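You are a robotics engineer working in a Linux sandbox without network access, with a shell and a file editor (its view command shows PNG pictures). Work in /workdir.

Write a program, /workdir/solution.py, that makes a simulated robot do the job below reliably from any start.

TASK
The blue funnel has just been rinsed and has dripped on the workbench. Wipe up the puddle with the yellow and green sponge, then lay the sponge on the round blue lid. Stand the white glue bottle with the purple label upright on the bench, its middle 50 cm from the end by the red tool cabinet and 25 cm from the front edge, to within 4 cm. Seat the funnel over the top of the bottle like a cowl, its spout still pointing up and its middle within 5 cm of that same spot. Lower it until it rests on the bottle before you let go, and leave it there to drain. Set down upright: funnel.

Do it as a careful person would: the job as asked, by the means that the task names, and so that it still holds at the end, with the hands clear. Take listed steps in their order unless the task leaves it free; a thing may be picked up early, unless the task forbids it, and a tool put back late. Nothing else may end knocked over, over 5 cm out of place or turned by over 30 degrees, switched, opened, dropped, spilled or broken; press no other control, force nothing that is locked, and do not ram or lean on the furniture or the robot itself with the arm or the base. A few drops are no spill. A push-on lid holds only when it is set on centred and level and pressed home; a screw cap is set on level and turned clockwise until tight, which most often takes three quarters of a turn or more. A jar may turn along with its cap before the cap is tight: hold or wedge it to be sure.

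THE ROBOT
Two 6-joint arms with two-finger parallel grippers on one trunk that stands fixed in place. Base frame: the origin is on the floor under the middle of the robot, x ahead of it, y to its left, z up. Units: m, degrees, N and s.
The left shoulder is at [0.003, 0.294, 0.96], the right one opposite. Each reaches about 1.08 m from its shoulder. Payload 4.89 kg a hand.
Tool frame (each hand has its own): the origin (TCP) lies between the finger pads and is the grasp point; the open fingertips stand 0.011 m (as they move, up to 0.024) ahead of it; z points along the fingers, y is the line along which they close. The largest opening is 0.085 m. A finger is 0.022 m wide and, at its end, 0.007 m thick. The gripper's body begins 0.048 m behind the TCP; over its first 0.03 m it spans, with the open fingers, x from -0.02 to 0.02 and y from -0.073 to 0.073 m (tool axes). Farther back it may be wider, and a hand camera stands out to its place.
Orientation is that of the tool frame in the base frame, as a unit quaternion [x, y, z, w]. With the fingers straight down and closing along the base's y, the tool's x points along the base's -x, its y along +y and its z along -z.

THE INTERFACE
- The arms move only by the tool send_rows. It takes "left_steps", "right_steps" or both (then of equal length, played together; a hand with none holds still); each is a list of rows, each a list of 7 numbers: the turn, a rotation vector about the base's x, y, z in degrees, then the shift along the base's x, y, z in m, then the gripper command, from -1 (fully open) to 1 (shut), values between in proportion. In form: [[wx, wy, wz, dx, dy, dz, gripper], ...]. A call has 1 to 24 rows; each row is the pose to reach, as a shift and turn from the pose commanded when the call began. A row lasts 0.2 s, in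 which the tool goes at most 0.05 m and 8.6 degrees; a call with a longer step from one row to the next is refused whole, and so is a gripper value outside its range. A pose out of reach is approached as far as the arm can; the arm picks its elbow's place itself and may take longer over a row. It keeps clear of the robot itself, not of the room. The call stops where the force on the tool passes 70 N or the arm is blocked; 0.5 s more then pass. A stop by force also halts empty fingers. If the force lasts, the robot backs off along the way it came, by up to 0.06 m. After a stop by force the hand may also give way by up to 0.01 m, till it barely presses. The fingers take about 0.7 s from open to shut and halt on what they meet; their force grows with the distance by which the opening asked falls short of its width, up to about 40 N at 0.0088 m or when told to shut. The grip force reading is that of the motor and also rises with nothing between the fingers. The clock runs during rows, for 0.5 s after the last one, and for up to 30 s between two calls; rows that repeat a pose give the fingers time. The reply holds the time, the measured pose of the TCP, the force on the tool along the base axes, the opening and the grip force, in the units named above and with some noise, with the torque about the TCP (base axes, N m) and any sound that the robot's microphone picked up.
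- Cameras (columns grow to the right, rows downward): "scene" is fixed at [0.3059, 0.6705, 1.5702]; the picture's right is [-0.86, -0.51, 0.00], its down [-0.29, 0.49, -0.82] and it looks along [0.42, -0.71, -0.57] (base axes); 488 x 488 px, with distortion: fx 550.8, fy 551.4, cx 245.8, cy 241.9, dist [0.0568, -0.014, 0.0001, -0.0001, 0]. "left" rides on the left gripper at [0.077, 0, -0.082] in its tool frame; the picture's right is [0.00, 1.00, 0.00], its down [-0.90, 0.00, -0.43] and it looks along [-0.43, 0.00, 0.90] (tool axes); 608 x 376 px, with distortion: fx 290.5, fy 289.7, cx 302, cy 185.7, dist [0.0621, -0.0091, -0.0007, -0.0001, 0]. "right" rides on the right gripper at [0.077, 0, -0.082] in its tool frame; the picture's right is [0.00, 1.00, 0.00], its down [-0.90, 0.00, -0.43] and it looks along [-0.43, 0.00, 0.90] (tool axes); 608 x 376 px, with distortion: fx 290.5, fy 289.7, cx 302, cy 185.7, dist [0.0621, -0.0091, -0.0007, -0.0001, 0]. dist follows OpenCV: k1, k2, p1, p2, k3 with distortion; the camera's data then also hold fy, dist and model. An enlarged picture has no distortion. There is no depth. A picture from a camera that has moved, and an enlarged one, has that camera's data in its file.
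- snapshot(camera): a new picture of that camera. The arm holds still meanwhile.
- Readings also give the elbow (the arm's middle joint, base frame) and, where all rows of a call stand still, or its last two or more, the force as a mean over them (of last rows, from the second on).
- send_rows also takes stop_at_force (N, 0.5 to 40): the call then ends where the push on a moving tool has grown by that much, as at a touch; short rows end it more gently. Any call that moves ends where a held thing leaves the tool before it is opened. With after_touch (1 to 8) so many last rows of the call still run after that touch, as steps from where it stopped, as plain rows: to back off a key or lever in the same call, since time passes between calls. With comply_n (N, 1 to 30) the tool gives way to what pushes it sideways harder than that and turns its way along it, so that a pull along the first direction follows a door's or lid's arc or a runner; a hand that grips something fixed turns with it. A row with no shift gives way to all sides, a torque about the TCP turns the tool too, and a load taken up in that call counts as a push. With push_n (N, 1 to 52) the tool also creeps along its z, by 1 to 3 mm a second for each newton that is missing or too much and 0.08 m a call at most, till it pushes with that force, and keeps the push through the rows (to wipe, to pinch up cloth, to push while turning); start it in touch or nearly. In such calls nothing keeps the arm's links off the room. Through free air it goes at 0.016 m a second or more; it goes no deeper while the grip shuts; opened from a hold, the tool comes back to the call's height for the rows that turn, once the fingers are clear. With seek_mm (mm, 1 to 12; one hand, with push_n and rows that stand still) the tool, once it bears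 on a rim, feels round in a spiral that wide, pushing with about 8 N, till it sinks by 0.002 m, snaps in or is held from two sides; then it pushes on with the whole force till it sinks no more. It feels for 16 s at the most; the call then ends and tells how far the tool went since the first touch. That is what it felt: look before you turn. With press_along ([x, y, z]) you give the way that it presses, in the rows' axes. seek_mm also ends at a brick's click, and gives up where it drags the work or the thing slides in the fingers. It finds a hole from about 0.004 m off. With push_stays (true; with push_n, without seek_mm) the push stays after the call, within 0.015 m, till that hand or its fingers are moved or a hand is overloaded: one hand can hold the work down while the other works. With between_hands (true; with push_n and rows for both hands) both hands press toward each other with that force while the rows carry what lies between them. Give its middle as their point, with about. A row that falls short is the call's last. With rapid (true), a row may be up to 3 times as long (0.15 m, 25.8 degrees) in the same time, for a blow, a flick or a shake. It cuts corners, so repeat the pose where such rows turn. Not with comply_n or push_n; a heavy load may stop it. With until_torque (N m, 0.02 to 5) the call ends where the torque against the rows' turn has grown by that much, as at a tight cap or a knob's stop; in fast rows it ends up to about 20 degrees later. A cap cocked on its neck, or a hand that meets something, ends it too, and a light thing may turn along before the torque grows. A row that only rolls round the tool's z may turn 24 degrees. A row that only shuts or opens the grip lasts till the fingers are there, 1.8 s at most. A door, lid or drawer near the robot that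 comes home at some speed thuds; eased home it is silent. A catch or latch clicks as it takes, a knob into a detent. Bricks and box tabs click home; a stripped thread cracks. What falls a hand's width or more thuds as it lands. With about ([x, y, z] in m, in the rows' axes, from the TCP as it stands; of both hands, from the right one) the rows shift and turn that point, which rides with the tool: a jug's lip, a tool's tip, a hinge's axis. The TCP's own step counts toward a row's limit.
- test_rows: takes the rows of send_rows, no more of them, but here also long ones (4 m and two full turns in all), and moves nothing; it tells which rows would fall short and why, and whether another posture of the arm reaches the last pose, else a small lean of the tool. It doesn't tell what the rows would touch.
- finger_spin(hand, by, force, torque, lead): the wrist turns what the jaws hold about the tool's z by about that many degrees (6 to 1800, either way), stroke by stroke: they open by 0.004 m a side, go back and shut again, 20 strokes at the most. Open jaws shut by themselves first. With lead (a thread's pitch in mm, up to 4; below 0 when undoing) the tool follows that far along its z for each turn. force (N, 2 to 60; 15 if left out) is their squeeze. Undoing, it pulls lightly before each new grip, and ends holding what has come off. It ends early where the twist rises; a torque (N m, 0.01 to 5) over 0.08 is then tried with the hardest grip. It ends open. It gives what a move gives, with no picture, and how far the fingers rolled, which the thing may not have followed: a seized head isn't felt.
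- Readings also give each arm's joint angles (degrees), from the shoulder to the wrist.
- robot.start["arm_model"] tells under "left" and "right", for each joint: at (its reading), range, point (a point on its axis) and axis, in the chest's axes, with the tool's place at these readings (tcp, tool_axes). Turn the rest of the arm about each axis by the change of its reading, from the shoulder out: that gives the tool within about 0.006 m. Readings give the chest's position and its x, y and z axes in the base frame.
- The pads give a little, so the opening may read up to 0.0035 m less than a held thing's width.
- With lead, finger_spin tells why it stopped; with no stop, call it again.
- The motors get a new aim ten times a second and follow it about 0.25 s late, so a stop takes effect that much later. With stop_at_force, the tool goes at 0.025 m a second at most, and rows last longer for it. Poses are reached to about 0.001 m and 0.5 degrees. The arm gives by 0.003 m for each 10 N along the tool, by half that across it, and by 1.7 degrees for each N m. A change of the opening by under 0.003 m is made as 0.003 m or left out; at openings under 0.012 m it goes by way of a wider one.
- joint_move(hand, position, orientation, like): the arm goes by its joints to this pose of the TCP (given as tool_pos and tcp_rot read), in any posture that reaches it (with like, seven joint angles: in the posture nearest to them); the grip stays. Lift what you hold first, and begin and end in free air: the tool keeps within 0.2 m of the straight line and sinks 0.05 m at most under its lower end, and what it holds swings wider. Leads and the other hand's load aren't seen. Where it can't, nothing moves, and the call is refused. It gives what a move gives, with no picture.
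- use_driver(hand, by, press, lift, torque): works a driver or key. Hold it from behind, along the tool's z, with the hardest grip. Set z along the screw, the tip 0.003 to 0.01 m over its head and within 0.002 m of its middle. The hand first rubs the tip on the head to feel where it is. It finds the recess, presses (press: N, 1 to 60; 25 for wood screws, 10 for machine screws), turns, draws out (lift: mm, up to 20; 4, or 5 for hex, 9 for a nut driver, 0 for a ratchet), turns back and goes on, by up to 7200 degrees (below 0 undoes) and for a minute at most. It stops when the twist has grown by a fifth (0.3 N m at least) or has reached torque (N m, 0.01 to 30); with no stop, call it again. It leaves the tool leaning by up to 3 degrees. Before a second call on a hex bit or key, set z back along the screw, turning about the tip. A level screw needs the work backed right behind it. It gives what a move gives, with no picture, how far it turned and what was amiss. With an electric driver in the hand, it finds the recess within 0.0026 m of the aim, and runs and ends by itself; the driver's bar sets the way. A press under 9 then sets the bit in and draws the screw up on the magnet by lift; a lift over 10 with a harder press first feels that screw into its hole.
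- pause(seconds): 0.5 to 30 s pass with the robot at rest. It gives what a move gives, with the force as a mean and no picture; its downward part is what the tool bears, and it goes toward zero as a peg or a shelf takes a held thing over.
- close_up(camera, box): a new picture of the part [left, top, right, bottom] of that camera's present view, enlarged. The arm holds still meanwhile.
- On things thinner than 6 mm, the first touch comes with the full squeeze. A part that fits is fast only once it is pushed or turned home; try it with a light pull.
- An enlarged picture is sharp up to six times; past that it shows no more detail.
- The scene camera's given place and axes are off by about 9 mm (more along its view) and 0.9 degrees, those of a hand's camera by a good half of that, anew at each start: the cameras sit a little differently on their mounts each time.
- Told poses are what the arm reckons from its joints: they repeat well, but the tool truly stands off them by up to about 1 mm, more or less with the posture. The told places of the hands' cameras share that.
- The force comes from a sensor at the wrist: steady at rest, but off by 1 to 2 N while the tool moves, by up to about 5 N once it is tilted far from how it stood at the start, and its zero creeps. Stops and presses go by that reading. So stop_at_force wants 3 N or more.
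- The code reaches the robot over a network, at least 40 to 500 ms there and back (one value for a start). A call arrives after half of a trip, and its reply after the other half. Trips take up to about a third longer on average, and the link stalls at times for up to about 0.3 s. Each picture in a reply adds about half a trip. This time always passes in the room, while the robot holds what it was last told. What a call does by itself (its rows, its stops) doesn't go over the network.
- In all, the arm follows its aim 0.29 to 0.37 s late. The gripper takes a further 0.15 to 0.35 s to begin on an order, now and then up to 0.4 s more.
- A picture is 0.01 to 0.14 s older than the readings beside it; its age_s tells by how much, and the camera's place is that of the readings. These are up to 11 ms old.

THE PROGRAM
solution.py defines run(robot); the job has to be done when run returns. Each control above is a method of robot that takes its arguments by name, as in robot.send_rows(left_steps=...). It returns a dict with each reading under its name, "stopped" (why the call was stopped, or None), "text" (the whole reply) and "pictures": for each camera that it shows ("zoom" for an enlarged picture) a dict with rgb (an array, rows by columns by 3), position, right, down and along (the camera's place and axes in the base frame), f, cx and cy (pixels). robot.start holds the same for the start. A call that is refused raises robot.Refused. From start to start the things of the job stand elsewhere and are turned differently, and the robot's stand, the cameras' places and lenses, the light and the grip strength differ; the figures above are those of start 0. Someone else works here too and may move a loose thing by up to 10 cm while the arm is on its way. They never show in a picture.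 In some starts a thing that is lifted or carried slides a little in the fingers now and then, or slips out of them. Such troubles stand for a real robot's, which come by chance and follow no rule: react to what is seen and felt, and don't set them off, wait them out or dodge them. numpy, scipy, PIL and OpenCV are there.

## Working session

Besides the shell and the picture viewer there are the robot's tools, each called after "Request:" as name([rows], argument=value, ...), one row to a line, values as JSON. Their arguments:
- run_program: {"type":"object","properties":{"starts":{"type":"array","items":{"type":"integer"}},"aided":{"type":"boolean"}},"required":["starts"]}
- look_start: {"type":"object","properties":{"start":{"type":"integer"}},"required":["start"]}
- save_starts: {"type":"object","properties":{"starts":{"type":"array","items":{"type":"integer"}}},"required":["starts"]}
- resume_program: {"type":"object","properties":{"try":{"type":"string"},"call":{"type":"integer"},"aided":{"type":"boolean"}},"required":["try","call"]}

Start 0 reads:
clock: 0.0
left_tool_pos: [0.3629, 0.1373, 1.289]
left_tcp_rot: [0.0, 1.0, 0.0, 0.0]
left_contact_force: [0.0, 0.0, 0.0]
left_moment: [0.0, 0.0, 0.0]
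left_grip_width: 0.0852
left_gripper_force: 0.0
left_joint angles: [24.2, -9.4, 0.0, 76.6, 67.2, 90.0, 24.2]
left_elbow: [-0.0059, 0.4421, 1.3789]
right_tool_pos: [0.4888, -0.2743, 1.2377]
right_tcp_rot: [0.002, 1.0, 0.0, 0.001]
right_contact_force: [0.0, 0.0, 0.0]
right_moment: [0.0, 0.0, 0.0]
right_grip_width: 0.0852
right_gripper_force: 0.1
right_joint angles: [1.6, -6.4, 0.0, 82.0, 75.7, 90.0, 1.7]
right_elbow: [0.0129, -0.4139, 1.382]
chest position: [-0.0001, 0.0, 0.9602]
chest axes: [[1.0, -0.0002, 0.0], [0.0002, 1.0, 0.0], [0.0, 0.0, 1.0]]
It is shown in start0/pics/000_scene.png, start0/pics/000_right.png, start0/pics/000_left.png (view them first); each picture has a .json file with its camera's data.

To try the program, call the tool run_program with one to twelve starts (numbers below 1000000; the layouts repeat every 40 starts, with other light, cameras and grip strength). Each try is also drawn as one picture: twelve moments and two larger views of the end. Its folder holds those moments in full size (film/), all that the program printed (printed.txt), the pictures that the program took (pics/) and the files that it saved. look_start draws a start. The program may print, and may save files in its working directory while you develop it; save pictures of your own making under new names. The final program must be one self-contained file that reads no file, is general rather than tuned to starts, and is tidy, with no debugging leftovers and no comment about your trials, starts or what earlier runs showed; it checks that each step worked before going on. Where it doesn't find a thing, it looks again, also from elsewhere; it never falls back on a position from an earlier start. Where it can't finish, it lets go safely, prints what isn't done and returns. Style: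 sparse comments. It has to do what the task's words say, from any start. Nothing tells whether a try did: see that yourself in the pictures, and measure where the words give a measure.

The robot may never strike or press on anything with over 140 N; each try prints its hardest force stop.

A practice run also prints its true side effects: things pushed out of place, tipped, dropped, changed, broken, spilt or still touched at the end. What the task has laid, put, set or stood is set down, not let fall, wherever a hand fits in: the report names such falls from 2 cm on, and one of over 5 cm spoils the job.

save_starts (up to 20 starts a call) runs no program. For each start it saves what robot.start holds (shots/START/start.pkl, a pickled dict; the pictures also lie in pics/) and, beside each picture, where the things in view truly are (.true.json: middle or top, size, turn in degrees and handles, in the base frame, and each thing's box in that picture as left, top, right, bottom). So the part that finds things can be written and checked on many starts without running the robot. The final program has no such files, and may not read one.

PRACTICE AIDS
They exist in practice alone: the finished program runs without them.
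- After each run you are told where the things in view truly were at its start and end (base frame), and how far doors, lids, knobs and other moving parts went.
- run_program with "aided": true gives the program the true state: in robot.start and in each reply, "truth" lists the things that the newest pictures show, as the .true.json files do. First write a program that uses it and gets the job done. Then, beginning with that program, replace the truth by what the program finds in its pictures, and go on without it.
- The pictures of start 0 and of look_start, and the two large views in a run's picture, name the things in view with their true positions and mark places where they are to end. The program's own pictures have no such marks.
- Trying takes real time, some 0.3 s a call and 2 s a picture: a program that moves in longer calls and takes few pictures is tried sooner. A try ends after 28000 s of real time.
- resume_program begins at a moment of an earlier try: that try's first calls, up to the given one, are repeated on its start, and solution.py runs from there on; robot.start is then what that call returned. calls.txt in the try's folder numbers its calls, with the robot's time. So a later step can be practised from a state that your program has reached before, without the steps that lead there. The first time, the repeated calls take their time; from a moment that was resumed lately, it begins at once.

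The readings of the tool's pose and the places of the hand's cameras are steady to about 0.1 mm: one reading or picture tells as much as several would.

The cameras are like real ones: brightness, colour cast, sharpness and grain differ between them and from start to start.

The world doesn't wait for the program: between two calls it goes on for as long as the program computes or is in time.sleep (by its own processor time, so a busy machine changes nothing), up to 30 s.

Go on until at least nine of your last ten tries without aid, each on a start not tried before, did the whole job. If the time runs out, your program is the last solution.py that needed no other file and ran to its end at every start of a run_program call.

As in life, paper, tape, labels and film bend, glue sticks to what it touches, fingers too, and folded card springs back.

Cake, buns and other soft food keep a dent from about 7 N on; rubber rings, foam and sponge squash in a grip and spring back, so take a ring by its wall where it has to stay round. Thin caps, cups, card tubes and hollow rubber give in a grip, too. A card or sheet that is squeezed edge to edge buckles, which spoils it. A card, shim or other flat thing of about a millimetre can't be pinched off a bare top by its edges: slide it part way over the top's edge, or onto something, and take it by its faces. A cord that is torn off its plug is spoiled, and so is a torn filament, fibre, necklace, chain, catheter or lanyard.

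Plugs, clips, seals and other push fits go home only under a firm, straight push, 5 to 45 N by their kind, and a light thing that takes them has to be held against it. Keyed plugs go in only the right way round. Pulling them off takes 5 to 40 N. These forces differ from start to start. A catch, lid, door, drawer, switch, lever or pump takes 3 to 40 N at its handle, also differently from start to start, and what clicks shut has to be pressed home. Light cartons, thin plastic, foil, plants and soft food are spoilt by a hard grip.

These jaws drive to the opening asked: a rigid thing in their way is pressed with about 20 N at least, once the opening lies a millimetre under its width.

```bash
cd /workdir; ls -laR . | head -50; cat start0/pics/*.json; nproc; free -g; python3 -c "import numpy, scipy, cv2, PIL; print(numpy.__version__, scipy.__version__, cv2.__version__, PIL.__version__)"; python3 --version
```

```text
.:
total 16
drwxr-xr-x  4 agent agent 4096 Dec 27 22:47 .
drwxr-xr-x 22 root  root  4096 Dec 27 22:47 ..
drwxr-xr-x  2 agent agent 4096 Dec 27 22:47 pics
drwxr-xr-x  3 agent agent 4096 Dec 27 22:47 start0

./pics:
total 8
drwxr-xr-x 2 agent agent 4096 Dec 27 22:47 .
drwxr-xr-x 4 agent agent 4096 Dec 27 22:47 ..

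./start0:
total 12
drwxr-xr-x 3 agent agent 4096 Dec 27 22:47 .
drwxr-xr-x 4 agent agent 4096 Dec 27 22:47 ..
drwxr-xr-x 2 agent agent 4096 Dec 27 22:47 pics

./start0/pics:
total 892
drwxr-xr-x 2 agent agent   4096 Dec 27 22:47 .
drwxr-xr-x 3 agent agent   4096 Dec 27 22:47 ..
-rw-r--r-- 1 agent agent    273 Jan  1  1970 000_left.json
-rw-r--r-- 1 agent agent 272065 Jan  1  1970 000_left.png
-rw-r--r-- 1 agent agent    275 Jan  1  1970 000_right.json
-rw-r--r-- 1 agent agent 266289 Jan  1  1970 000_right.png
-rw-r--r-- 1 agent agent    275 Jan  1  1970 000_scene.json
-rw-r--r-- 1 agent agent 344618 Jan  1  1970 000_scene.png
{"position": [0.2853, 0.1373, 1.3706], "right": [0.0008, 1.0, 0.0004], "down": [0.9029, -0.0009, 0.4298], "along": [0.4298, -0.0, -0.9029], "f": 290.5, "cx": 302.0, "cy": 185.7, "fy": 289.7, "dist": [0.0621, -0.0091, -0.0007, -0.0001, 0], "model": "radial", "age_s": 0.041}{"position": [0.412, -0.2743, 1.3198], "right": [0.0034, 1.0, -0.0008], "down": [0.902, -0.0027, 0.4315], "along": [0.4315, -0.0022, -0.902], "f": 290.5, "cx": 302.0, "cy": 185.7, "fy": 289.7, "dist": [0.0621, -0.0091, -0.0007, -0.0001, 0], "model": "radial", "age_s": 0.033}{"position": [0.3059, 0.6705, 1.5702], "right": [-0.8594, -0.5114, 0.0], "down": [-0.2918, 0.4903, -0.8213], "along": [0.42, -0.7058, -0.5706], "f": 550.8, "cx": 245.8, "cy": 241.9, "fy": 551.4, "dist": [0.0568, -0.014, 0.0001, -0.0001, 0], "model": "radial", "age_s": 0.025}2
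               total        used        free      shared  buff/cache   available
Mem:               3           0           3           0           0           3
Swap:              0           0           0
2.3.5 1.16.1 4.12.0 12.3.0
Python 3.13.15
```

View /workdir/start0/pics/000_scene.png

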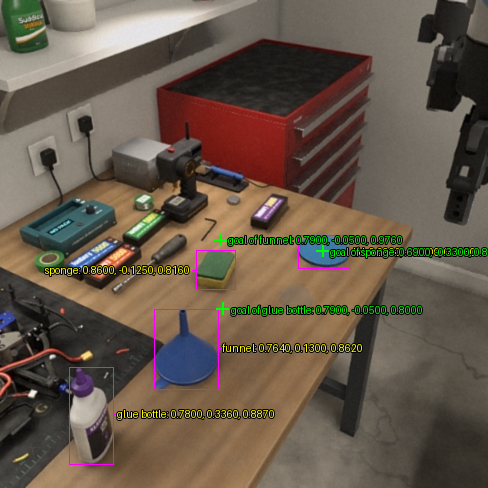

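View /workdir/start0/pics/000_right.png

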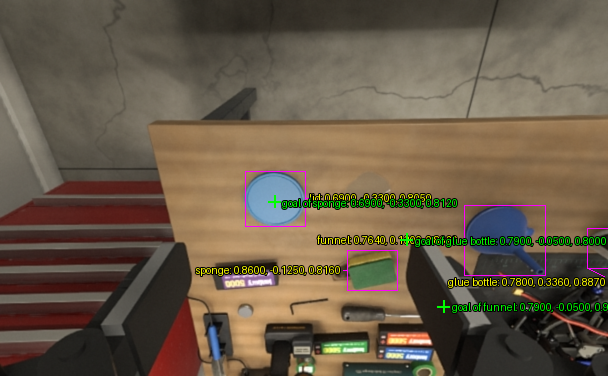

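View /workdir/start0/pics/000_left.png

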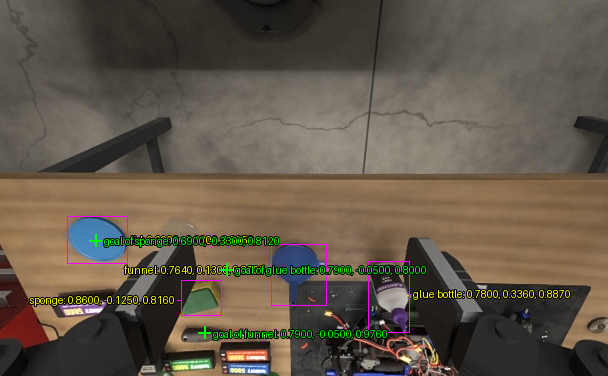

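Request:
save_starts(starts=[0,1,2,3,4,5,6,7,8,9,10,11,12,13,14,15,16,17,18,19])

```text
shots/0: start.pkl, pics/000_scene.true.json, pics/000_right.true.json, pics/000_left.true.json
shots/1: start.pkl, pics/000_scene.true.json, pics/000_right.true.json, pics/000_left.true.json
shots/2: start.pkl, pics/000_scene.true.json, pics/000_right.true.json, pics/000_left.true.json
shots/3: start.pkl, pics/000_scene.true.json, pics/000_right.true.json, pics/000_left.true.json
shots/4: start.pkl, pics/000_scene.true.json, pics/000_right.true.json, pics/000_left.true.json
shots/5: start.pkl, pics/000_scene.true.json, pics/000_right.true.json, pics/000_left.true.json
shots/6: start.pkl, pics/000_scene.true.json, pics/000_right.true.json, pics/000_left.true.json
shots/7: start.pkl, pics/000_scene.true.json, pics/000_right.true.json, pics/000_left.true.json
shots/8: start.pkl, pics/000_scene.true.json, pics/000_right.true.json, pics/000_left.true.json
shots/9: start.pkl, pics/000_scene.true.json, pics/000_right.true.json, pics/000_left.true.json
shots/10: start.pkl, pics/000_scene.true.json, pics/000_right.true.json, pics/000_left.true.json
shots/11: start.pkl, pics/000_scene.true.json, pics/000_right.true.json, pics/000_left.true.json
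shots/12: start.pkl, pics/000_scene.true.json, pics/000_right.true.json, pics/000_left.true.json
shots/13: start.pkl, pics/000_scene.true.json, pics/000_right.true.json, pics/000_left.true.json
shots/14: start.pkl, pics/000_scene.true.json, pics/000_right.true.json, pics/000_left.true.json
shots/15: start.pkl, pics/000_scene.true.json, pics/000_right.true.json, pics/000_left.true.json
shots/16: start.pkl, pics/000_scene.true.json, pics/000_right.true.json, pics/000_left.true.json
shots/17: start.pkl, pics/000_scene.true.json, pics/000_right.true.json, pics/000_left.true.json
shots/18: start.pkl, pics/000_scene.true.json, pics/000_right.true.json, pics/000_left.true.json
shots/19: start.pkl, pics/000_scene.true.json, pics/000_right.true.json, pics/000_left.true.json
```

```bash
cd /workdir; ls -R shots/0; for c in scene right left; do cat shots/0/pics/000_$c.true.json; echo; done; python3 -c "
import pickle
s=pickle.load(open('shots/0/start.pkl','rb'))
for k,v in s.items():
    if k=='pictures':
        for c,p in v.items(): print(c,{a:(b if a!='rgb' else b.shape) for a,b in p.items()})
    else: print(k,repr(v))
"
```

```text
shots/0:
pics
start.pkl

shots/0/pics:
000_left.json
000_left.png
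000_left.true.json
000_right.json
000_right.png
000_right.true.json
000_scene.json
000_scene.png
000_scene.true.json
{"time_s": 0.0, "things": [{"name": "sponge", "centre": [0.86, -0.125, 0.816], "corners": [[0.901, -0.16, 0.803], [0.876, -0.074, 0.803], [0.819, -0.09, 0.803], [0.843, -0.176, 0.817]], "top_z": 0.832, "box": [196, 250, 235, 289]}, {"name": "lid", "centre": [0.69, -0.33, 0.805], "size": [0.122, 0.122, 0.01], "yaw": -90.0, "tilt": 0, "foot_top_z": [0.8, 0.809], "box": [298, 235, 349, 268]}, {"name": "glue bottle", "centre": [0.78, 0.336, 0.887], "size": [0.066, 0.042, 0.175], "yaw": -71.0, "tilt": 0, "foot_top_z": [0.8, 0.975], "box": [69, 367, 113, 464]}, {"name": "arms' mounting strip", "top": [0.675, 0.45, 0.8], "size": [1.8, 0.25], "yaw": -90.0}, {"name": "funnel", "centre": [0.764, 0.13, 0.862], "size": [0.135, 0.115, 0.125], "yaw": 84.0, "tilt": 0, "foot_top_z": [0.8, 0.925], "box": [154, 309, 218, 389]}]}
{"time_s": 0.0, "things": [{"name": "sponge", "centre": [0.86, -0.125, 0.816], "corners": [[0.901, -0.16, 0.803], [0.876, -0.074, 0.803], [0.819, -0.09, 0.803], [0.843, -0.176, 0.817]], "top_z": 0.832, "box": [347, 250, 397, 290]}, {"name": "lid", "centre": [0.69, -0.33, 0.805], "size": [0.122, 0.122, 0.01], "yaw": -90.0, "tilt": 0, "foot_top_z": [0.8, 0.809], "box": [245, 171, 305, 226]}, {"name": "glue bottle", "centre": [0.78, 0.336, 0.887], "size": [0.066, 0.042, 0.175], "yaw": -71.0, "tilt": 0, "foot_top_z": [0.8, 0.975], "box": [587, 228, 621, 268]}, {"name": "arms' mounting strip", "top": [0.675, 0.45, 0.8], "size": [1.8, 0.25], "yaw": -90.0}, {"name": "funnel", "centre": [0.764, 0.13, 0.862], "size": [0.135, 0.115, 0.125], "yaw": 84.0, "tilt": 0, "foot_top_z": [0.8, 0.925], "box": [464, 205, 545, 275]}]}
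{"time_s": 0.0, "things": [{"name": "sponge", "centre": [0.86, -0.125, 0.816], "corners": [[0.901, -0.16, 0.803], [0.876, -0.074, 0.803], [0.819, -0.09, 0.803], [0.843, -0.176, 0.817]], "top_z": 0.832, "box": [181, 280, 221, 315]}, {"name": "lid", "centre": [0.69, -0.33, 0.805], "size": [0.122, 0.122, 0.01], "yaw": -90.0, "tilt": 0, "foot_top_z": [0.8, 0.809], "box": [67, 216, 127, 263]}, {"name": "glue bottle", "centre": [0.78, 0.336, 0.887], "size": [0.066, 0.042, 0.175], "yaw": -71.0, "tilt": 0, "foot_top_z": [0.8, 0.975], "box": [368, 261, 409, 332]}, {"name": "arms' mounting strip", "top": [0.675, 0.45, 0.8], "size": [1.8, 0.25], "yaw": -90.0}, {"name": "funnel", "centre": [0.764, 0.13, 0.862], "size": [0.135, 0.115, 0.125], "yaw": 84.0, "tilt": 0, "foot_top_z": [0.8, 0.925], "box": [271, 244, 326, 305]}]}
stopped None
text 'clock: 0.0\nleft_tool_pos: [0.3629, 0.1373, 1.289]\nleft_tcp_rot: [0.0, 1.0, 0.0, 0.0]\nleft_contact_force: [0.0, 0.0, 0.0]\nleft_moment: [0.0, 0.0, 0.0]\nleft_grip_width: 0.0852\nleft_gripper_force: 0.0\nleft_joint angles: [24.2, -9.4, 0.0, 76.6, 67.2, 90.0, 24.2]\nleft_elbow: [-0.0059, 0.4421, 1.3789]\nright_tool_pos: [0.4888, -0.2743, 1.2377]\nright_tcp_rot: [0.002, 1.0, 0.0, 0.001]\nright_contact_force: [0.0, 0.0, 0.0]\nright_moment: [0.0, 0.0, 0.0]\nright_grip_width: 0.0852\nright_gripper_force: 0.1\nright_joint angles: [1.6, -6.4, 0.0, 82.0, 75.7, 90.0, 1.7]\nright_elbow: [0.0129, -0.4139, 1.382]\nchest position: [-0.0001, 0.0, 0.9602]\nchest axes: [[1.0, -0.0002, 0.0], [0.0002, 1.0, 0.0], [0.0, 0.0, 1.0]]'
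clock 0.0
left_tool_pos [0.3629, 0.1373, 1.289]
left_tcp_rot [0.0, 1.0, 0.0, 0.0]
left_contact_force [0.0, 0.0, 0.0]
left_moment [0.0, 0.0, 0.0]
left_grip_width 0.0852
left_gripper_force 0.0
left_joint angles [24.2, -9.4, 0.0, 76.6, 67.2, 90.0, 24.2]
left_elbow [-0.0059, 0.4421, 1.3789]
right_tool_pos [0.4888, -0.2743, 1.2377]
right_tcp_rot [0.002, 1.0, 0.0, 0.001]
right_contact_force [0.0, 0.0, 0.0]
right_moment [0.0, 0.0, 0.0]
right_grip_width 0.0852
right_gripper_force 0.1
right_joint angles [1.6, -6.4, 0.0, 82.0, 75.7, 90.0, 1.7]
right_elbow [0.0129, -0.4139, 1.382]
chest position [-0.0001, 0.0, 0.9602]
chest axes [[1.0, -0.0002, 0.0], [0.0002, 1.0, 0.0], [0.0, 0.0, 1.0]]
scene {'position': array([0.3059, 0.6705, 1.5702]), 'right': array([-0.8594, -0.5114,  0.    ]), 'down': array([-0.2918,  0.4903, -0.8213]), 'along': array([ 0.42  , -0.7058, -0.5706]), 'f': 550.8, 'cx': 245.8, 'cy': 241.9, 'fy': 551.4, 'dist': array([ 0.0568, -0.014 ,  0.0001, -0.0001,  0.    ]), 'model': 'radial', 'age_s': 0.025, 'rgb': (488, 488, 3)}
right {'position': array([ 0.412 , -0.2743,  1.3198]), 'right': array([ 3.4e-03,  1.0e+00, -8.0e-04]), 'down': array([ 0.902 , -0.0027,  0.4315]), 'along': array([ 0.4315, -0.0022, -0.902 ]), 'f': 290.5, 'cx': 302.0, 'cy': 185.7, 'fy': 289.7, 'dist': array([ 0.0621, -0.0091, -0.0007, -0.0001,  0.    ]), 'model': 'radial', 'age_s': 0.033, 'rgb': (376, 608, 3)}
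left {'position': array([0.2853, 0.1373, 1.3706]), 'right': array([8.e-04, 1.e+00, 4.e-04]), 'down': array([ 9.029e-01, -9.000e-04,  4.298e-01]), 'along': array([ 0.4298, -0.    , -0.9029]), 'f': 290.5, 'cx': 302.0, 'cy': 185.7, 'fy': 289.7, 'dist': array([ 0.0621, -0.0091, -0.0007, -0.0001,  0.    ]), 'model': 'radial', 'age_s': 0.041, 'rgb': (376, 608, 3)}
arm_model {'left': {'at': [24.15, -9.38, 0.0, 76.61, 67.19, 90.02, 24.16], 'range': [[-170.0, 170.0], [-95.0, 112.0], [0.0, 0.0], [2.0, 164.0], [-66.0, 273.0], [-170.0, 170.0], [-175.0, 175.0]], 'point': [[0.06, 0.42, 0.0], [0.0035, 0.2941, 0.0], [0.0035, 0.2941, 0.0], [-0.0061, 0.442, 0.4193], [0.3237, 0.2941, 0.5711], [0.2717, 0.1782, 0.5711], [0.3629, 0.1373, 0.471]], 'axis': [[0.0, 0.0, -1.0], [0.4092, 0.9124, 0.0], [0.0, 0.0, 0.0], [0.4092, 0.9124, 0.0], [-0.4092, -0.9124, 0.0], [0.9124, -0.4092, -0.0006], [0.0004, -0.0005, 1.0]], 'slides': [False, False, False, False, False, False, False], 'tcp': [0.3629, 0.1374, 0.3289], 'tool_axes': [[-1.0, -0.0002, 0.0004], [-0.0002, 1.0, 0.0005], [-0.0004, 0.0005, -1.0]]}, 'right': {'at': [1.57, -6.38, 0.0, 82.02, 75.71, 90.02, 1.71], 'range': [[-170.0, 170.0], [-95.0, 112.0], [0.0, 0.0], [2.0, 164.0], [-66.0, 273.0], [-170.0, 170.0], [-175.0, 175.0]], 'point': [[0.06, -0.42, 0.0], [0.0562, -0.2821, 0.0], [0.0562, -0.2821, 0.0], [0.0126, -0.4143, 0.4224], [0.3922, -0.4039, 0.5196], [0.3887, -0.277, 0.5196], [0.4888, -0.2743, 0.4197]], 'axis': [[0.0, 0.0, 1.0], [-0.0273, 0.9996, 0.0], [0.0, 0.0, 0.0], [-0.0273, 0.9996, 0.0], [0.0273, -0.9996, 0.0], [-0.9996, -0.0273, -0.0012], [0.0012, -0.0003, -1.0]], 'slides': [False, False, False, False, False, False, False], 'tcp': [0.489, -0.2743, 0.2777], 'tool_axes': [[-1.0, 0.0026, -0.0012], [0.0026, 1.0, -0.0003], [0.0012, -0.0003,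 -1.0]]}}
```

```bash
cd /workdir; mkdir -p dev; cat > dev/montage.py <<'E'
import sys, numpy as np
from PIL import Image, ImageDraw
import pickle
def mont(ims, cols, out, labels=None):
    w=max(i.width for i in ims); h=max(i.height for i in ims)
    rows=(len(ims)+cols-1)//cols
    M=Image.new('RGB',(w*cols,h*rows))
    for k,i in enumerate(ims):
        M.paste(i,((k%cols)*w,(k//cols)*h))
        if labels: ImageDraw.Draw(M).text(((k%cols)*w+3,(k//cols)*h+3),str(labels[k]),fill=(255,255,0))
    M.save(out)
if __name__=='__main__':
    cam=sys.argv[1]; st=[int(a) for a in sys.argv[3:]]
    ims=[Image.fromarray(pickle.load(open(f'shots/{s}/start.pkl','rb'))['pictures'][cam]['rgb']) for s in st]
    mont(ims,int(sys.argv[2]),'dev/m.png',st)
E
python3 dev/montage.py scene 4 0 1 2 3 4 5 6 7 8 9 10 11
python3 - <<'E'
import json,pickle
for s in range(20):
    d={}
    for c in ['scene','left','right']:
        for t in json.load(open(f'/workdir/shots/{s}/pics/000_{c}.true.json'))['things']: d[t['name']]=t
    st=pickle.load(open(f'/workdir/shots/{s}/start.pkl','rb'))
    print(s, 'L',st['left_tool_pos'],'R',st['right_tool_pos'], st['chest position'], st['pictures']['scene']['position'])
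    for n,t in d.items():
        print('    ',n,{k:v for k,v in t.items() if k not in('box','name','foot_top_z','tilt')})
E
```

```text
0 L [0.3629, 0.1373, 1.289] R [0.4888, -0.2743, 1.2377] [-0.0001, 0.0, 0.9602] [0.3059 0.6705 1.5702]
     sponge {'centre': [0.86, -0.125, 0.816], 'corners': [[0.901, -0.16, 0.803], [0.876, -0.074, 0.803], [0.819, -0.09, 0.803], [0.843, -0.176, 0.817]], 'top_z': 0.832}
     lid {'centre': [0.69, -0.33, 0.805], 'size': [0.122, 0.122, 0.01], 'yaw': -90.0}
     glue bottle {'centre': [0.78, 0.336, 0.887], 'size': [0.066, 0.042, 0.175], 'yaw': -71.0}
     arms' mounting strip {'top': [0.675, 0.45, 0.8], 'size': [1.8, 0.25], 'yaw': -90.0}
     funnel {'centre': [0.764, 0.13, 0.862], 'size': [0.135, 0.115, 0.125], 'yaw': 84.0}
1 L [0.4506, 0.1487, 1.2171] R [0.4046, -0.2469, 1.2778] [-0.0, -0.0, 0.96] [ 1.1363 -0.1412  1.7617]
     sponge {'centre': [0.803, -0.09, 0.816], 'corners': [[0.842, -0.127, 0.803], [0.822, -0.04, 0.817], [0.764, -0.053, 0.803], [0.784, -0.141, 0.803]], 'top_z': 0.832}
     lid {'centre': [0.64, -0.38, 0.805], 'size': [0.122, 0.122, 0.01], 'yaw': -90.0}
     glue bottle {'centre': [0.569, 0.252, 0.887], 'size': [0.066, 0.042, 0.175], 'yaw': 44.0}
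     arms' mounting strip {'top': [0.625, 0.4, 0.8], 'size': [1.8, 0.25], 'yaw': -90.0}
     funnel {'centre': [0.627, 0.083, 0.862], 'size': [0.135, 0.115, 0.125], 'yaw': -61.0}
2 L [0.3539, 0.1595, 1.2897] R [0.4515, -0.1456, 1.2356] [0.0, 0.0001, 0.96] [ 0.6501 -0.4892  1.7895]
     sponge {'centre': [0.902, -0.178, 0.816], 'corners': [[0.953, -0.162, 0.803], [0.867, -0.137, 0.803], [0.851, -0.195, 0.817], [0.937, -0.219, 0.829]], 'top_z': 0.832}
     lid {'centre': [0.69, -0.28, 0.805], 'size': [0.122, 0.122, 0.01], 'yaw': -90.0}
     glue bottle {'centre': [0.787, 0.357, 0.887], 'size': [0.066, 0.042, 0.175], 'yaw': 64.0}
     arms' mounting strip {'top': [0.675, 0.5, 0.8], 'size': [1.8, 0.25], 'yaw': -90.0}
     funnel {'centre': [0.665, 0.313, 0.862], 'size': [0.135, 0.115, 0.125], 'yaw': -99.0}
3 L [0.4869, 0.2779, 1.2036] R [0.4414, -0.1727, 1.2585] [-0.0, -0.0, 0.96] [ 0.9049 -0.5708  1.6556]
     sponge {'centre': [0.795, -0.009, 0.816], 'corners': [[0.848, -0.019, 0.803], [0.783, 0.043, 0.803], [0.742, 0.0, 0.803], [0.806, -0.062, 0.817]], 'top_z': 0.832}
     lid {'centre': [0.64, -0.28, 0.805], 'size': [0.122, 0.122, 0.01], 'yaw': -90.0}
     glue bottle {'centre': [0.741, 0.378, 0.887], 'size': [0.066, 0.042, 0.175], 'yaw': -131.0}
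     arms' mounting strip {'top': [0.625, 0.5, 0.8], 'size': [1.8, 0.25], 'yaw': -90.0}
     funnel {'centre': [0.694, 0.255, 0.862], 'size': [0.135, 0.115, 0.125], 'yaw': 175.0}
4 L [0.3754, 0.0986, 1.2921] R [0.3416, -0.1848, 1.2906] [-0.0001, -0.0001, 0.96] [ 0.7373 -0.6042  1.7689]
     sponge {'centre': [0.858, -0.074, 0.816], 'corners': [[0.892, -0.032, 0.803], [0.832, -0.027, 0.803], [0.824, -0.116, 0.817], [0.884, -0.121, 0.803]], 'top_z': 0.832}
     lid {'centre': [0.64, -0.38, 0.805], 'size': [0.122, 0.122, 0.01], 'yaw': -90.0}
     glue bottle {'centre': [0.654, 0.285, 0.887], 'size': [0.066, 0.042, 0.175], 'yaw': 108.0}
     arms' mounting strip {'top': [0.625, 0.4, 0.8], 'size': [1.8, 0.25], 'yaw': -90.0}
     funnel {'centre': [0.601, 0.064, 0.862], 'size': [0.135, 0.115, 0.125], 'yaw': -79.0}
5 L [0.3644, 0.1329, 1.276] R [0.3598, -0.1452, 1.3033] [-0.0001, 0.0, 0.96] [ 1.2812 -0.4138  1.5521]
     sponge {'centre': [0.873, -0.082, 0.816], 'corners': [[0.919, -0.054, 0.803], [0.83, -0.05, 0.817], [0.827, -0.11, 0.803], [0.916, -0.114, 0.803]], 'top_z': 0.832}
     lid {'centre': [0.69, -0.33, 0.805], 'size': [0.122, 0.122, 0.01], 'yaw': -90.0}
     glue bottle {'centre': [0.626, 0.317, 0.887], 'size': [0.066, 0.042, 0.175], 'yaw': -155.0}
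     arms' mounting strip {'top': [0.675, 0.45, 0.8], 'size': [1.8, 0.25], 'yaw': -90.0}
     funnel {'centre': [0.605, 0.166, 0.862], 'size': [0.135, 0.115, 0.125], 'yaw': -7.0}
6 L [0.4527, 0.1422, 1.2002] R [0.3795, -0.2848, 1.2964] [0.0002, 0.0001, 0.96] [ 0.9194 -0.5357  1.7934]
     sponge {'centre': [0.901, -0.31, 0.816], 'corners': [[0.955, -0.303, 0.803], [0.874, -0.263, 0.803], [0.847, -0.317, 0.803], [0.927, -0.357, 0.817]], 'top_z': 0.832}
     lid {'centre': [0.74, -0.38, 0.805], 'size': [0.122, 0.122, 0.01], 'yaw': -90.0}
     glue bottle {'centre': [0.747, 0.258, 0.887], 'size': [0.066, 0.042, 0.175], 'yaw': 131.0}
     arms' mounting strip {'top': [0.725, 0.4, 0.8], 'size': [1.8, 0.25], 'yaw': -90.0}
     funnel {'centre': [0.695, -0.025, 0.862], 'size': [0.135, 0.115, 0.125], 'yaw': -35.0}
7 L [0.3761, 0.0954, 1.2897] R [0.3996, -0.2554, 1.2808] [0.0001, 0.0, 0.96] [ 1.2276 -0.5429  1.5357]
     sponge {'centre': [0.823, -0.306, 0.816], 'corners': [[0.871, -0.282, 0.803], [0.819, -0.252, 0.803], [0.775, -0.33, 0.817], [0.827, -0.36, 0.803]], 'top_z': 0.832}
     lid {'centre': [0.69, -0.38, 0.805], 'size': [0.122, 0.122, 0.01], 'yaw': -90.0}
     glue bottle {'centre': [0.792, 0.261, 0.888], 'size': [0.066, 0.042, 0.175], 'yaw': 5.0}
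     arms' mounting strip {'top': [0.675, 0.4, 0.8], 'size': [1.8, 0.25], 'yaw': -90.0}
     funnel {'centre': [0.757, 0.054, 0.862], 'size': [0.135, 0.115, 0.125], 'yaw': 147.0}
8 L [0.4284, 0.204, 1.2545] R [0.3695, -0.1194, 1.2749] [-0.0002, -0.0001, 0.9599] [ 0.7736 -0.8916  1.8809]
     sponge {'centre': [0.809, 0.016, 0.816], 'corners': [[0.863, 0.019, 0.803], [0.827, 0.067, 0.803], [0.755, 0.013, 0.817], [0.791, -0.035, 0.803]], 'top_z': 0.832}
     lid {'centre': [0.64, -0.28, 0.805], 'size': [0.122, 0.122, 0.01], 'yaw': -90.0}
     glue bottle {'centre': [0.598, 0.364, 0.887], 'size': [0.066, 0.042, 0.175], 'yaw': -27.0}
     arms' mounting strip {'top': [0.625, 0.5, 0.8], 'size': [1.8, 0.25], 'yaw': -90.0}
     funnel {'centre': [0.557, 0.121, 0.862], 'size': [0.135, 0.115, 0.125], 'yaw': 40.0}
9 L [0.4479, 0.1559, 1.2011] R [0.4967, -0.2597, 1.2432] [-0.0001, -0.0001, 0.9602] [ 0.8983 -0.7534  1.9833]
     sponge {'centre': [0.839, -0.114, 0.816], 'corners': [[0.889, -0.135, 0.829], [0.877, -0.076, 0.803], [0.789, -0.093, 0.803], [0.801, -0.152, 0.817]], 'top_z': 0.832}
     lid {'centre': [0.64, -0.28, 0.805], 'size': [0.122, 0.122, 0.01], 'yaw': -90.0}
     glue bottle {'centre': [0.693, 0.365, 0.887], 'size': [0.066, 0.042, 0.175], 'yaw': -8.0}
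     arms' mounting strip {'top': [0.625, 0.5, 0.8], 'size': [1.8, 0.25], 'yaw': -90.0}
     funnel {'centre': [0.714, 0.122, 0.862], 'size': [0.135, 0.115, 0.125], 'yaw': -82.0}
10 L [0.4565, 0.1282, 1.1987] R [0.4098, -0.2388, 1.2835] [0.0001, -0.0001, 0.96] [1.1009 0.5461 1.5625]
     sponge {'centre': [0.822, -0.24, 0.816], 'corners': [[0.875, -0.249, 0.803], [0.81, -0.188, 0.803], [0.769, -0.232, 0.817], [0.834, -0.293, 0.829]], 'top_z': 0.832}
     lid {'centre': [0.69, -0.33, 0.805], 'size': [0.122, 0.122, 0.01], 'yaw': -90.0}
     glue bottle {'centre': [0.639, 0.31, 0.887], 'size': [0.066, 0.042, 0.175], 'yaw': 170.0}
     arms' mounting strip {'top': [0.675, 0.45, 0.8], 'size': [1.8, 0.25], 'yaw': -90.0}
     funnel {'centre': [0.755, 0.175, 0.862], 'size': [0.135, 0.115, 0.125], 'yaw': -53.0}
11 L [0.353, 0.1608, 1.283] R [0.4844, -0.2832, 1.2202] [-0.0001, -0.0001, 0.9599] [ 0.9934 -0.6899  1.5722]
     sponge {'centre': [0.897, -0.148, 0.816], 'corners': [[0.942, -0.178, 0.817], [0.907, -0.095, 0.803], [0.852, -0.118, 0.817], [0.887, -0.201, 0.829]], 'top_z': 0.832}
     lid {'centre': [0.74, -0.33, 0.805], 'size': [0.122, 0.122, 0.01], 'yaw': -90.0}
     glue bottle {'centre': [0.736, 0.321, 0.887], 'size': [0.066, 0.042, 0.175], 'yaw': 54.0}
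     arms' mounting strip {'top': [0.725, 0.45, 0.8], 'size': [1.8, 0.25], 'yaw': -90.0}
     funnel {'centre': [0.795, 0.174, 0.862], 'size': [0.135, 0.115, 0.125], 'yaw': -97.0}
12 L [0.5003, 0.2524, 1.2326] R [0.354, -0.1586, 1.2972] [0.0002, 0.0001, 0.96] [ 0.8633 -1.0366  1.7558]
     sponge {'centre': [0.813, -0.138, 0.816], 'corners': [[0.856, -0.106, 0.803], [0.8, -0.086, 0.803], [0.77, -0.17, 0.817], [0.826, -0.19, 0.803]], 'top_z': 0.832}
     lid {'centre': [0.69, -0.33, 0.805], 'size': [0.122, 0.122, 0.01], 'yaw': -90.0}
     glue bottle {'centre': [0.766, 0.316, 0.887], 'size': [0.066, 0.042, 0.175], 'yaw': -89.0}
     arms' mounting strip {'top': [0.675, 0.45, 0.8], 'size': [1.8, 0.25], 'yaw': -90.0}
     funnel {'centre': [0.603, 0.242, 0.862], 'size': [0.135, 0.115, 0.125], 'yaw': 152.0}
13 L [0.3711, 0.1126, 1.3015] R [0.4976, -0.2583, 1.1998] [0.0, -0.0001, 0.9599] [ 0.9978 -0.6154  1.6178]
     sponge {'centre': [0.866, -0.056, 0.816], 'corners': [[0.906, -0.092, 0.803], [0.883, -0.005, 0.829], [0.826, -0.021, 0.803], [0.849, -0.107, 0.803]], 'top_z': 0.832}
     lid {'centre': [0.64, -0.33, 0.805], 'size': [0.122, 0.122, 0.01], 'yaw': -90.0}
     glue bottle {'centre': [0.732, 0.333, 0.887], 'size': [0.066, 0.042, 0.175], 'yaw': -80.0}
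     arms' mounting strip {'top': [0.625, 0.45, 0.8], 'size': [1.8, 0.25], 'yaw': -90.0}
     funnel {'centre': [0.59, 0.115, 0.862], 'size': [0.135, 0.115, 0.125], 'yaw': -19.0}
14 L [0.5075, 0.2375, 1.2251] R [0.3693, -0.1177, 1.2734] [0.0, -0.0001, 0.9598] [ 0.9672 -0.6334  1.5388]
     sponge {'centre': [0.84, -0.042, 0.816], 'corners': [[0.874, -0.084, 0.817], [0.866, 0.005, 0.829], [0.806, 0.0, 0.803], [0.814, -0.09, 0.803]], 'top_z': 0.832}
     lid {'centre': [0.64, -0.28, 0.805], 'size': [0.122, 0.122, 0.01], 'yaw': -90.0}
     glue bottle {'centre': [0.571, 0.364, 0.887], 'size': [0.066, 0.042, 0.175], 'yaw': 46.0}
     arms' mounting strip {'top': [0.625, 0.5, 0.8], 'size': [1.8, 0.25], 'yaw': -90.0}
     funnel {'centre': [0.552, 0.092, 0.862], 'size': [0.135, 0.115, 0.125], 'yaw': -59.0}
15 L [0.4494, 0.1511, 1.1993] R [0.3329, -0.1987, 1.3057] [0.0, 0.0, 0.96] [ 0.8973 -0.5017  1.7829]
     sponge {'centre': [0.792, -0.114, 0.816], 'corners': [[0.843, -0.131, 0.817], [0.788, -0.06, 0.829], [0.741, -0.097, 0.817], [0.796, -0.168, 0.803]], 'top_z': 0.832}
     lid {'centre': [0.64, -0.38, 0.805], 'size': [0.122, 0.122, 0.01], 'yaw': -90.0}
     glue bottle {'centre': [0.639, 0.254, 0.887], 'size': [0.066, 0.042, 0.175], 'yaw': -161.0}
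     arms' mounting strip {'top': [0.625, 0.4, 0.8], 'size': [1.8, 0.25], 'yaw': -90.0}
     funnel {'centre': [0.644, 0.101, 0.862], 'size': [0.135, 0.115, 0.125], 'yaw': 61.0}
16 L [0.4515, 0.1453, 1.2417] R [0.3636, -0.1358, 1.2627] [0.0001, -0.0001, 0.96] [ 0.6032 -0.7381  1.612 ]
     sponge {'centre': [0.823, -0.094, 0.816], 'corners': [[0.866, -0.127, 0.803], [0.837, -0.042, 0.803], [0.78, -0.061, 0.803], [0.809, -0.146, 0.817]], 'top_z': 0.832}
     lid {'centre': [0.69, -0.33, 0.805], 'size': [0.122, 0.122, 0.01], 'yaw': -90.0}
     glue bottle {'centre': [0.77, 0.318, 0.887], 'size': [0.066, 0.042, 0.175], 'yaw': 145.0}
     arms' mounting strip {'top': [0.675, 0.45, 0.8], 'size': [1.8, 0.25], 'yaw': -90.0}
     funnel {'centre': [0.651, 0.071, 0.862], 'size': [0.135, 0.115, 0.125], 'yaw': 107.0}
17 L [0.505, 0.2437, 1.2075] R [0.4547, -0.1355, 1.225] [0.0, 0.0001, 0.96] [ 0.9344 -0.6852  1.5198]
     sponge {'centre': [0.827, 0.006, 0.816], 'corners': [[0.864, 0.045, 0.803], [0.805, 0.055, 0.803], [0.79, -0.034, 0.829], [0.849, -0.043, 0.803]], 'top_z': 0.832}
     lid {'centre': [0.69, -0.28, 0.805], 'size': [0.122, 0.122, 0.01], 'yaw': -90.0}
     glue bottle {'centre': [0.762, 0.384, 0.887], 'size': [0.066, 0.042, 0.175], 'yaw': -127.0}
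     arms' mounting strip {'top': [0.675, 0.5, 0.8], 'size': [1.8, 0.25], 'yaw': -90.0}
     funnel {'centre': [0.632, 0.241, 0.862], 'size': [0.135, 0.115, 0.125], 'yaw': -60.0}
18 L [0.3511, 0.1649, 1.2989] R [0.4185, -0.2239, 1.2615] [-0.0, 0.0, 0.9601] [ 0.7182 -0.7344  1.6086]
     sponge {'centre': [0.819, -0.005, 0.816], 'corners': [[0.87, 0.011, 0.817], [0.784, 0.036, 0.829], [0.768, -0.022, 0.803], [0.854, -0.046, 0.803]], 'top_z': 0.832}
     lid {'centre': [0.69, -0.33, 0.805], 'size': [0.122, 0.122, 0.01], 'yaw': -90.0}
     glue bottle {'centre': [0.779, 0.33, 0.887], 'size': [0.066, 0.042, 0.175], 'yaw': -165.0}
     arms' mounting strip {'top': [0.675, 0.45, 0.8], 'size': [1.8, 0.25], 'yaw': -90.0}
     funnel {'centre': [0.642, 0.126, 0.862], 'size': [0.135, 0.115, 0.125], 'yaw': 27.0}
19 L [0.4453, 0.1634, 1.2507] R [0.5041, -0.245, 1.2024] [0.0, -0.0001, 0.9601] [1.1181 0.3092 1.6927]
     sponge {'centre': [0.765, -0.077, 0.816], 'corners': [[0.805, -0.041, 0.817], [0.747, -0.026, 0.803], [0.725, -0.113, 0.803], [0.783, -0.128, 0.803]], 'top_z': 0.832}
     lid {'centre': [0.64, -0.33, 0.805], 'size': [0.122, 0.122, 0.01], 'yaw': -90.0}
     glue bottle {'centre': [0.621, 0.311, 0.887], 'size': [0.066, 0.042, 0.175], 'yaw': 179.0}
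     arms' mounting strip {'top': [0.625, 0.45, 0.8], 'size': [1.8, 0.25], 'yaw': -90.0}
     funnel {'centre': [0.591, 0.047, 0.862], 'size': [0.135, 0.115, 0.125], 'yaw': 148.0}
```

View /workdir/dev/m.png

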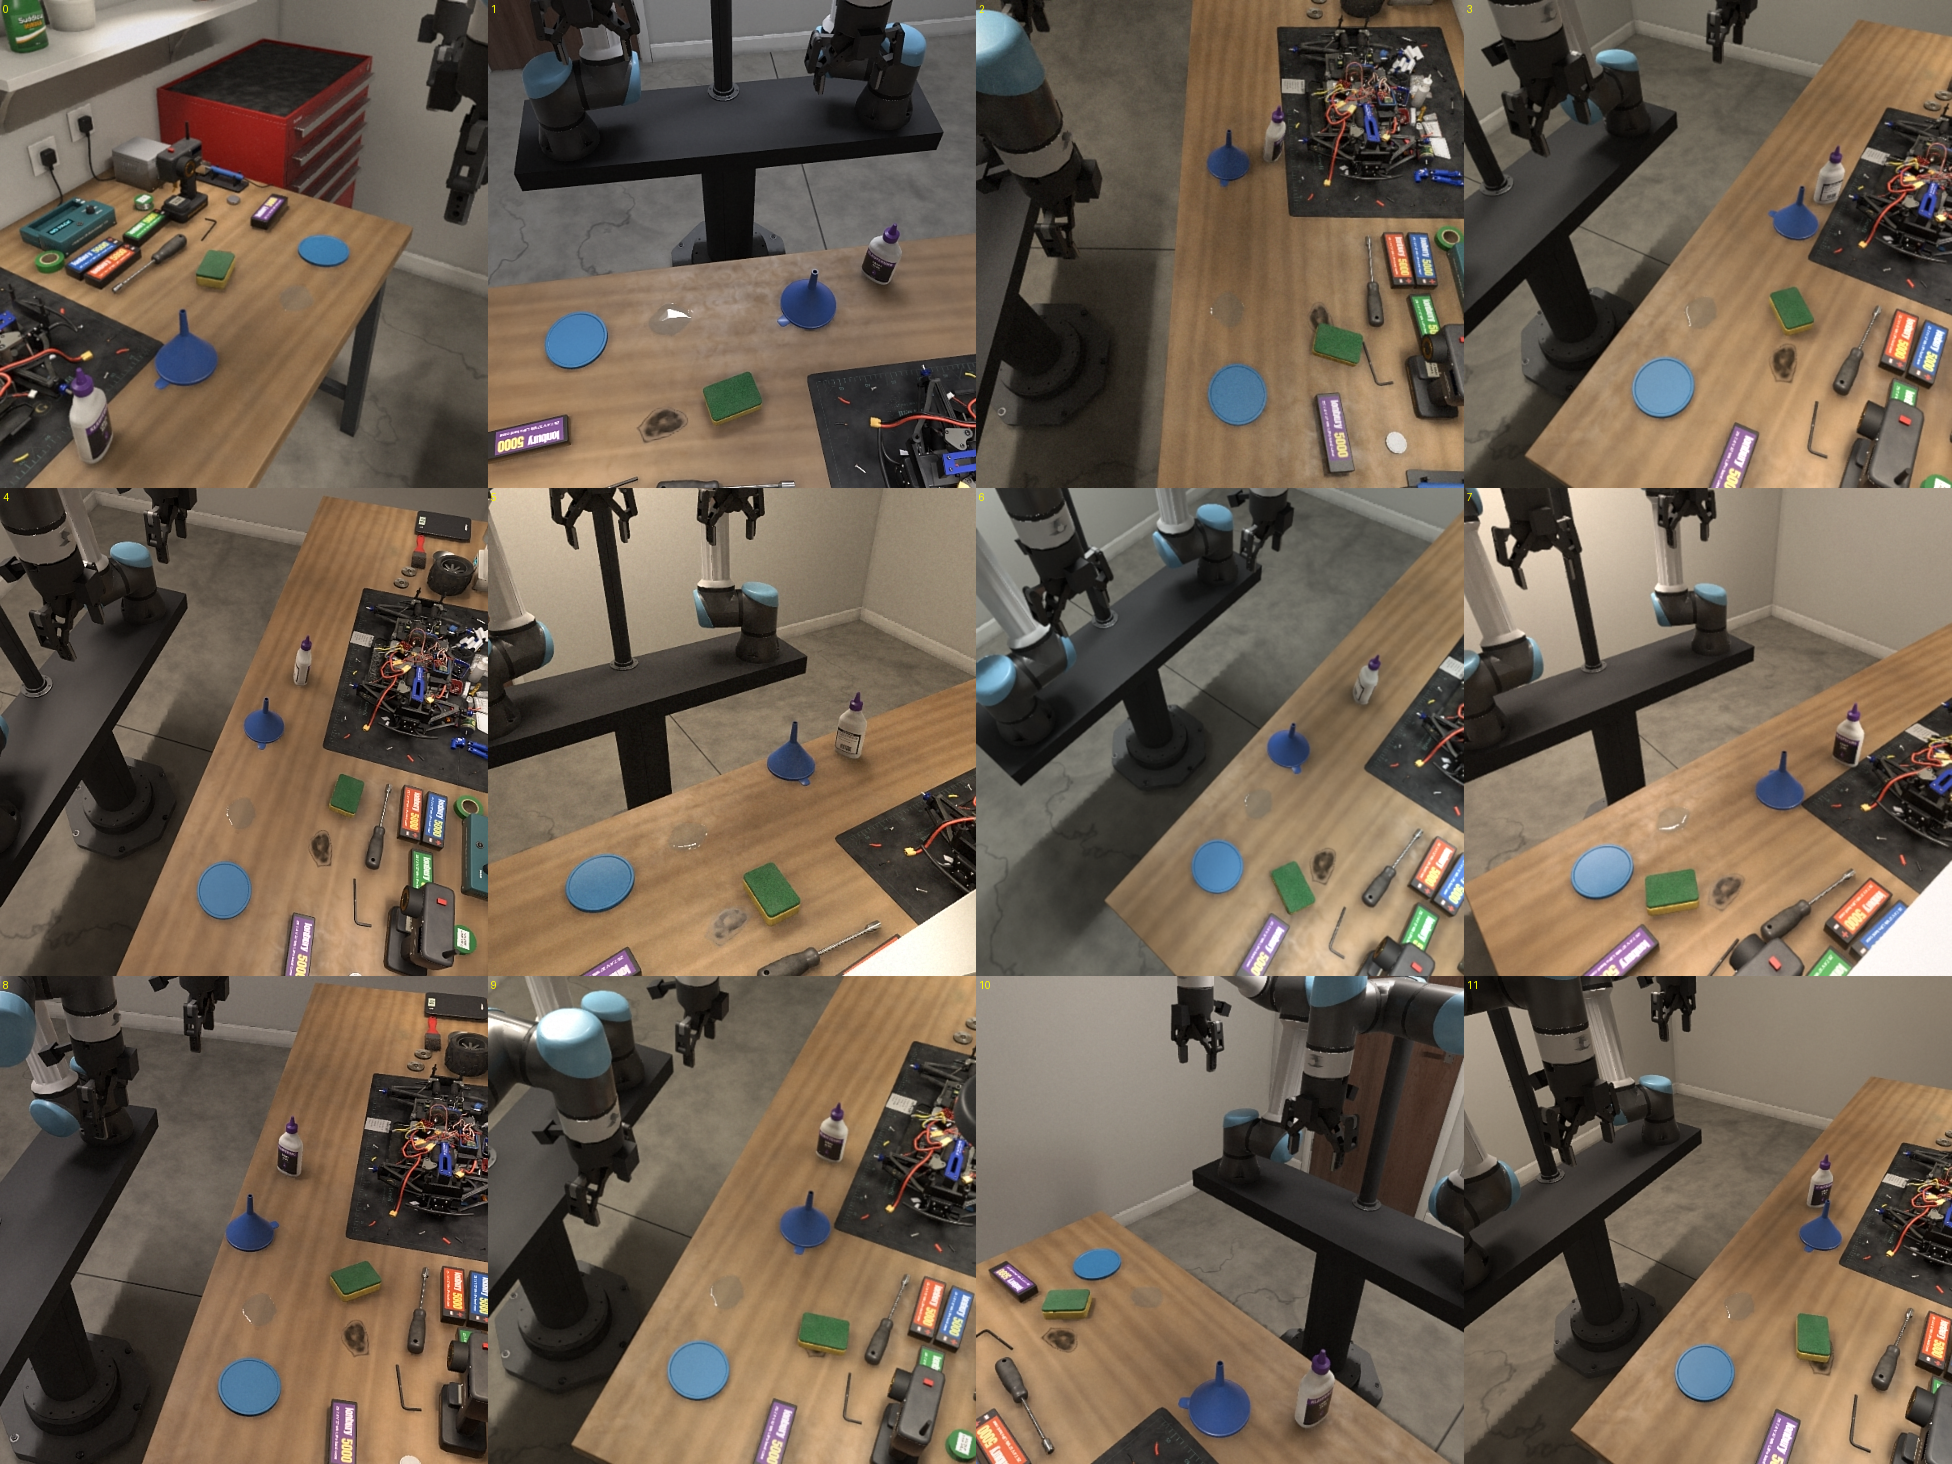

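```bash
cd /workdir; python3 dev/montage.py right 3 0 1 2 3 4 5 6 7 8 9 10 11
```

```text
(no output)
```

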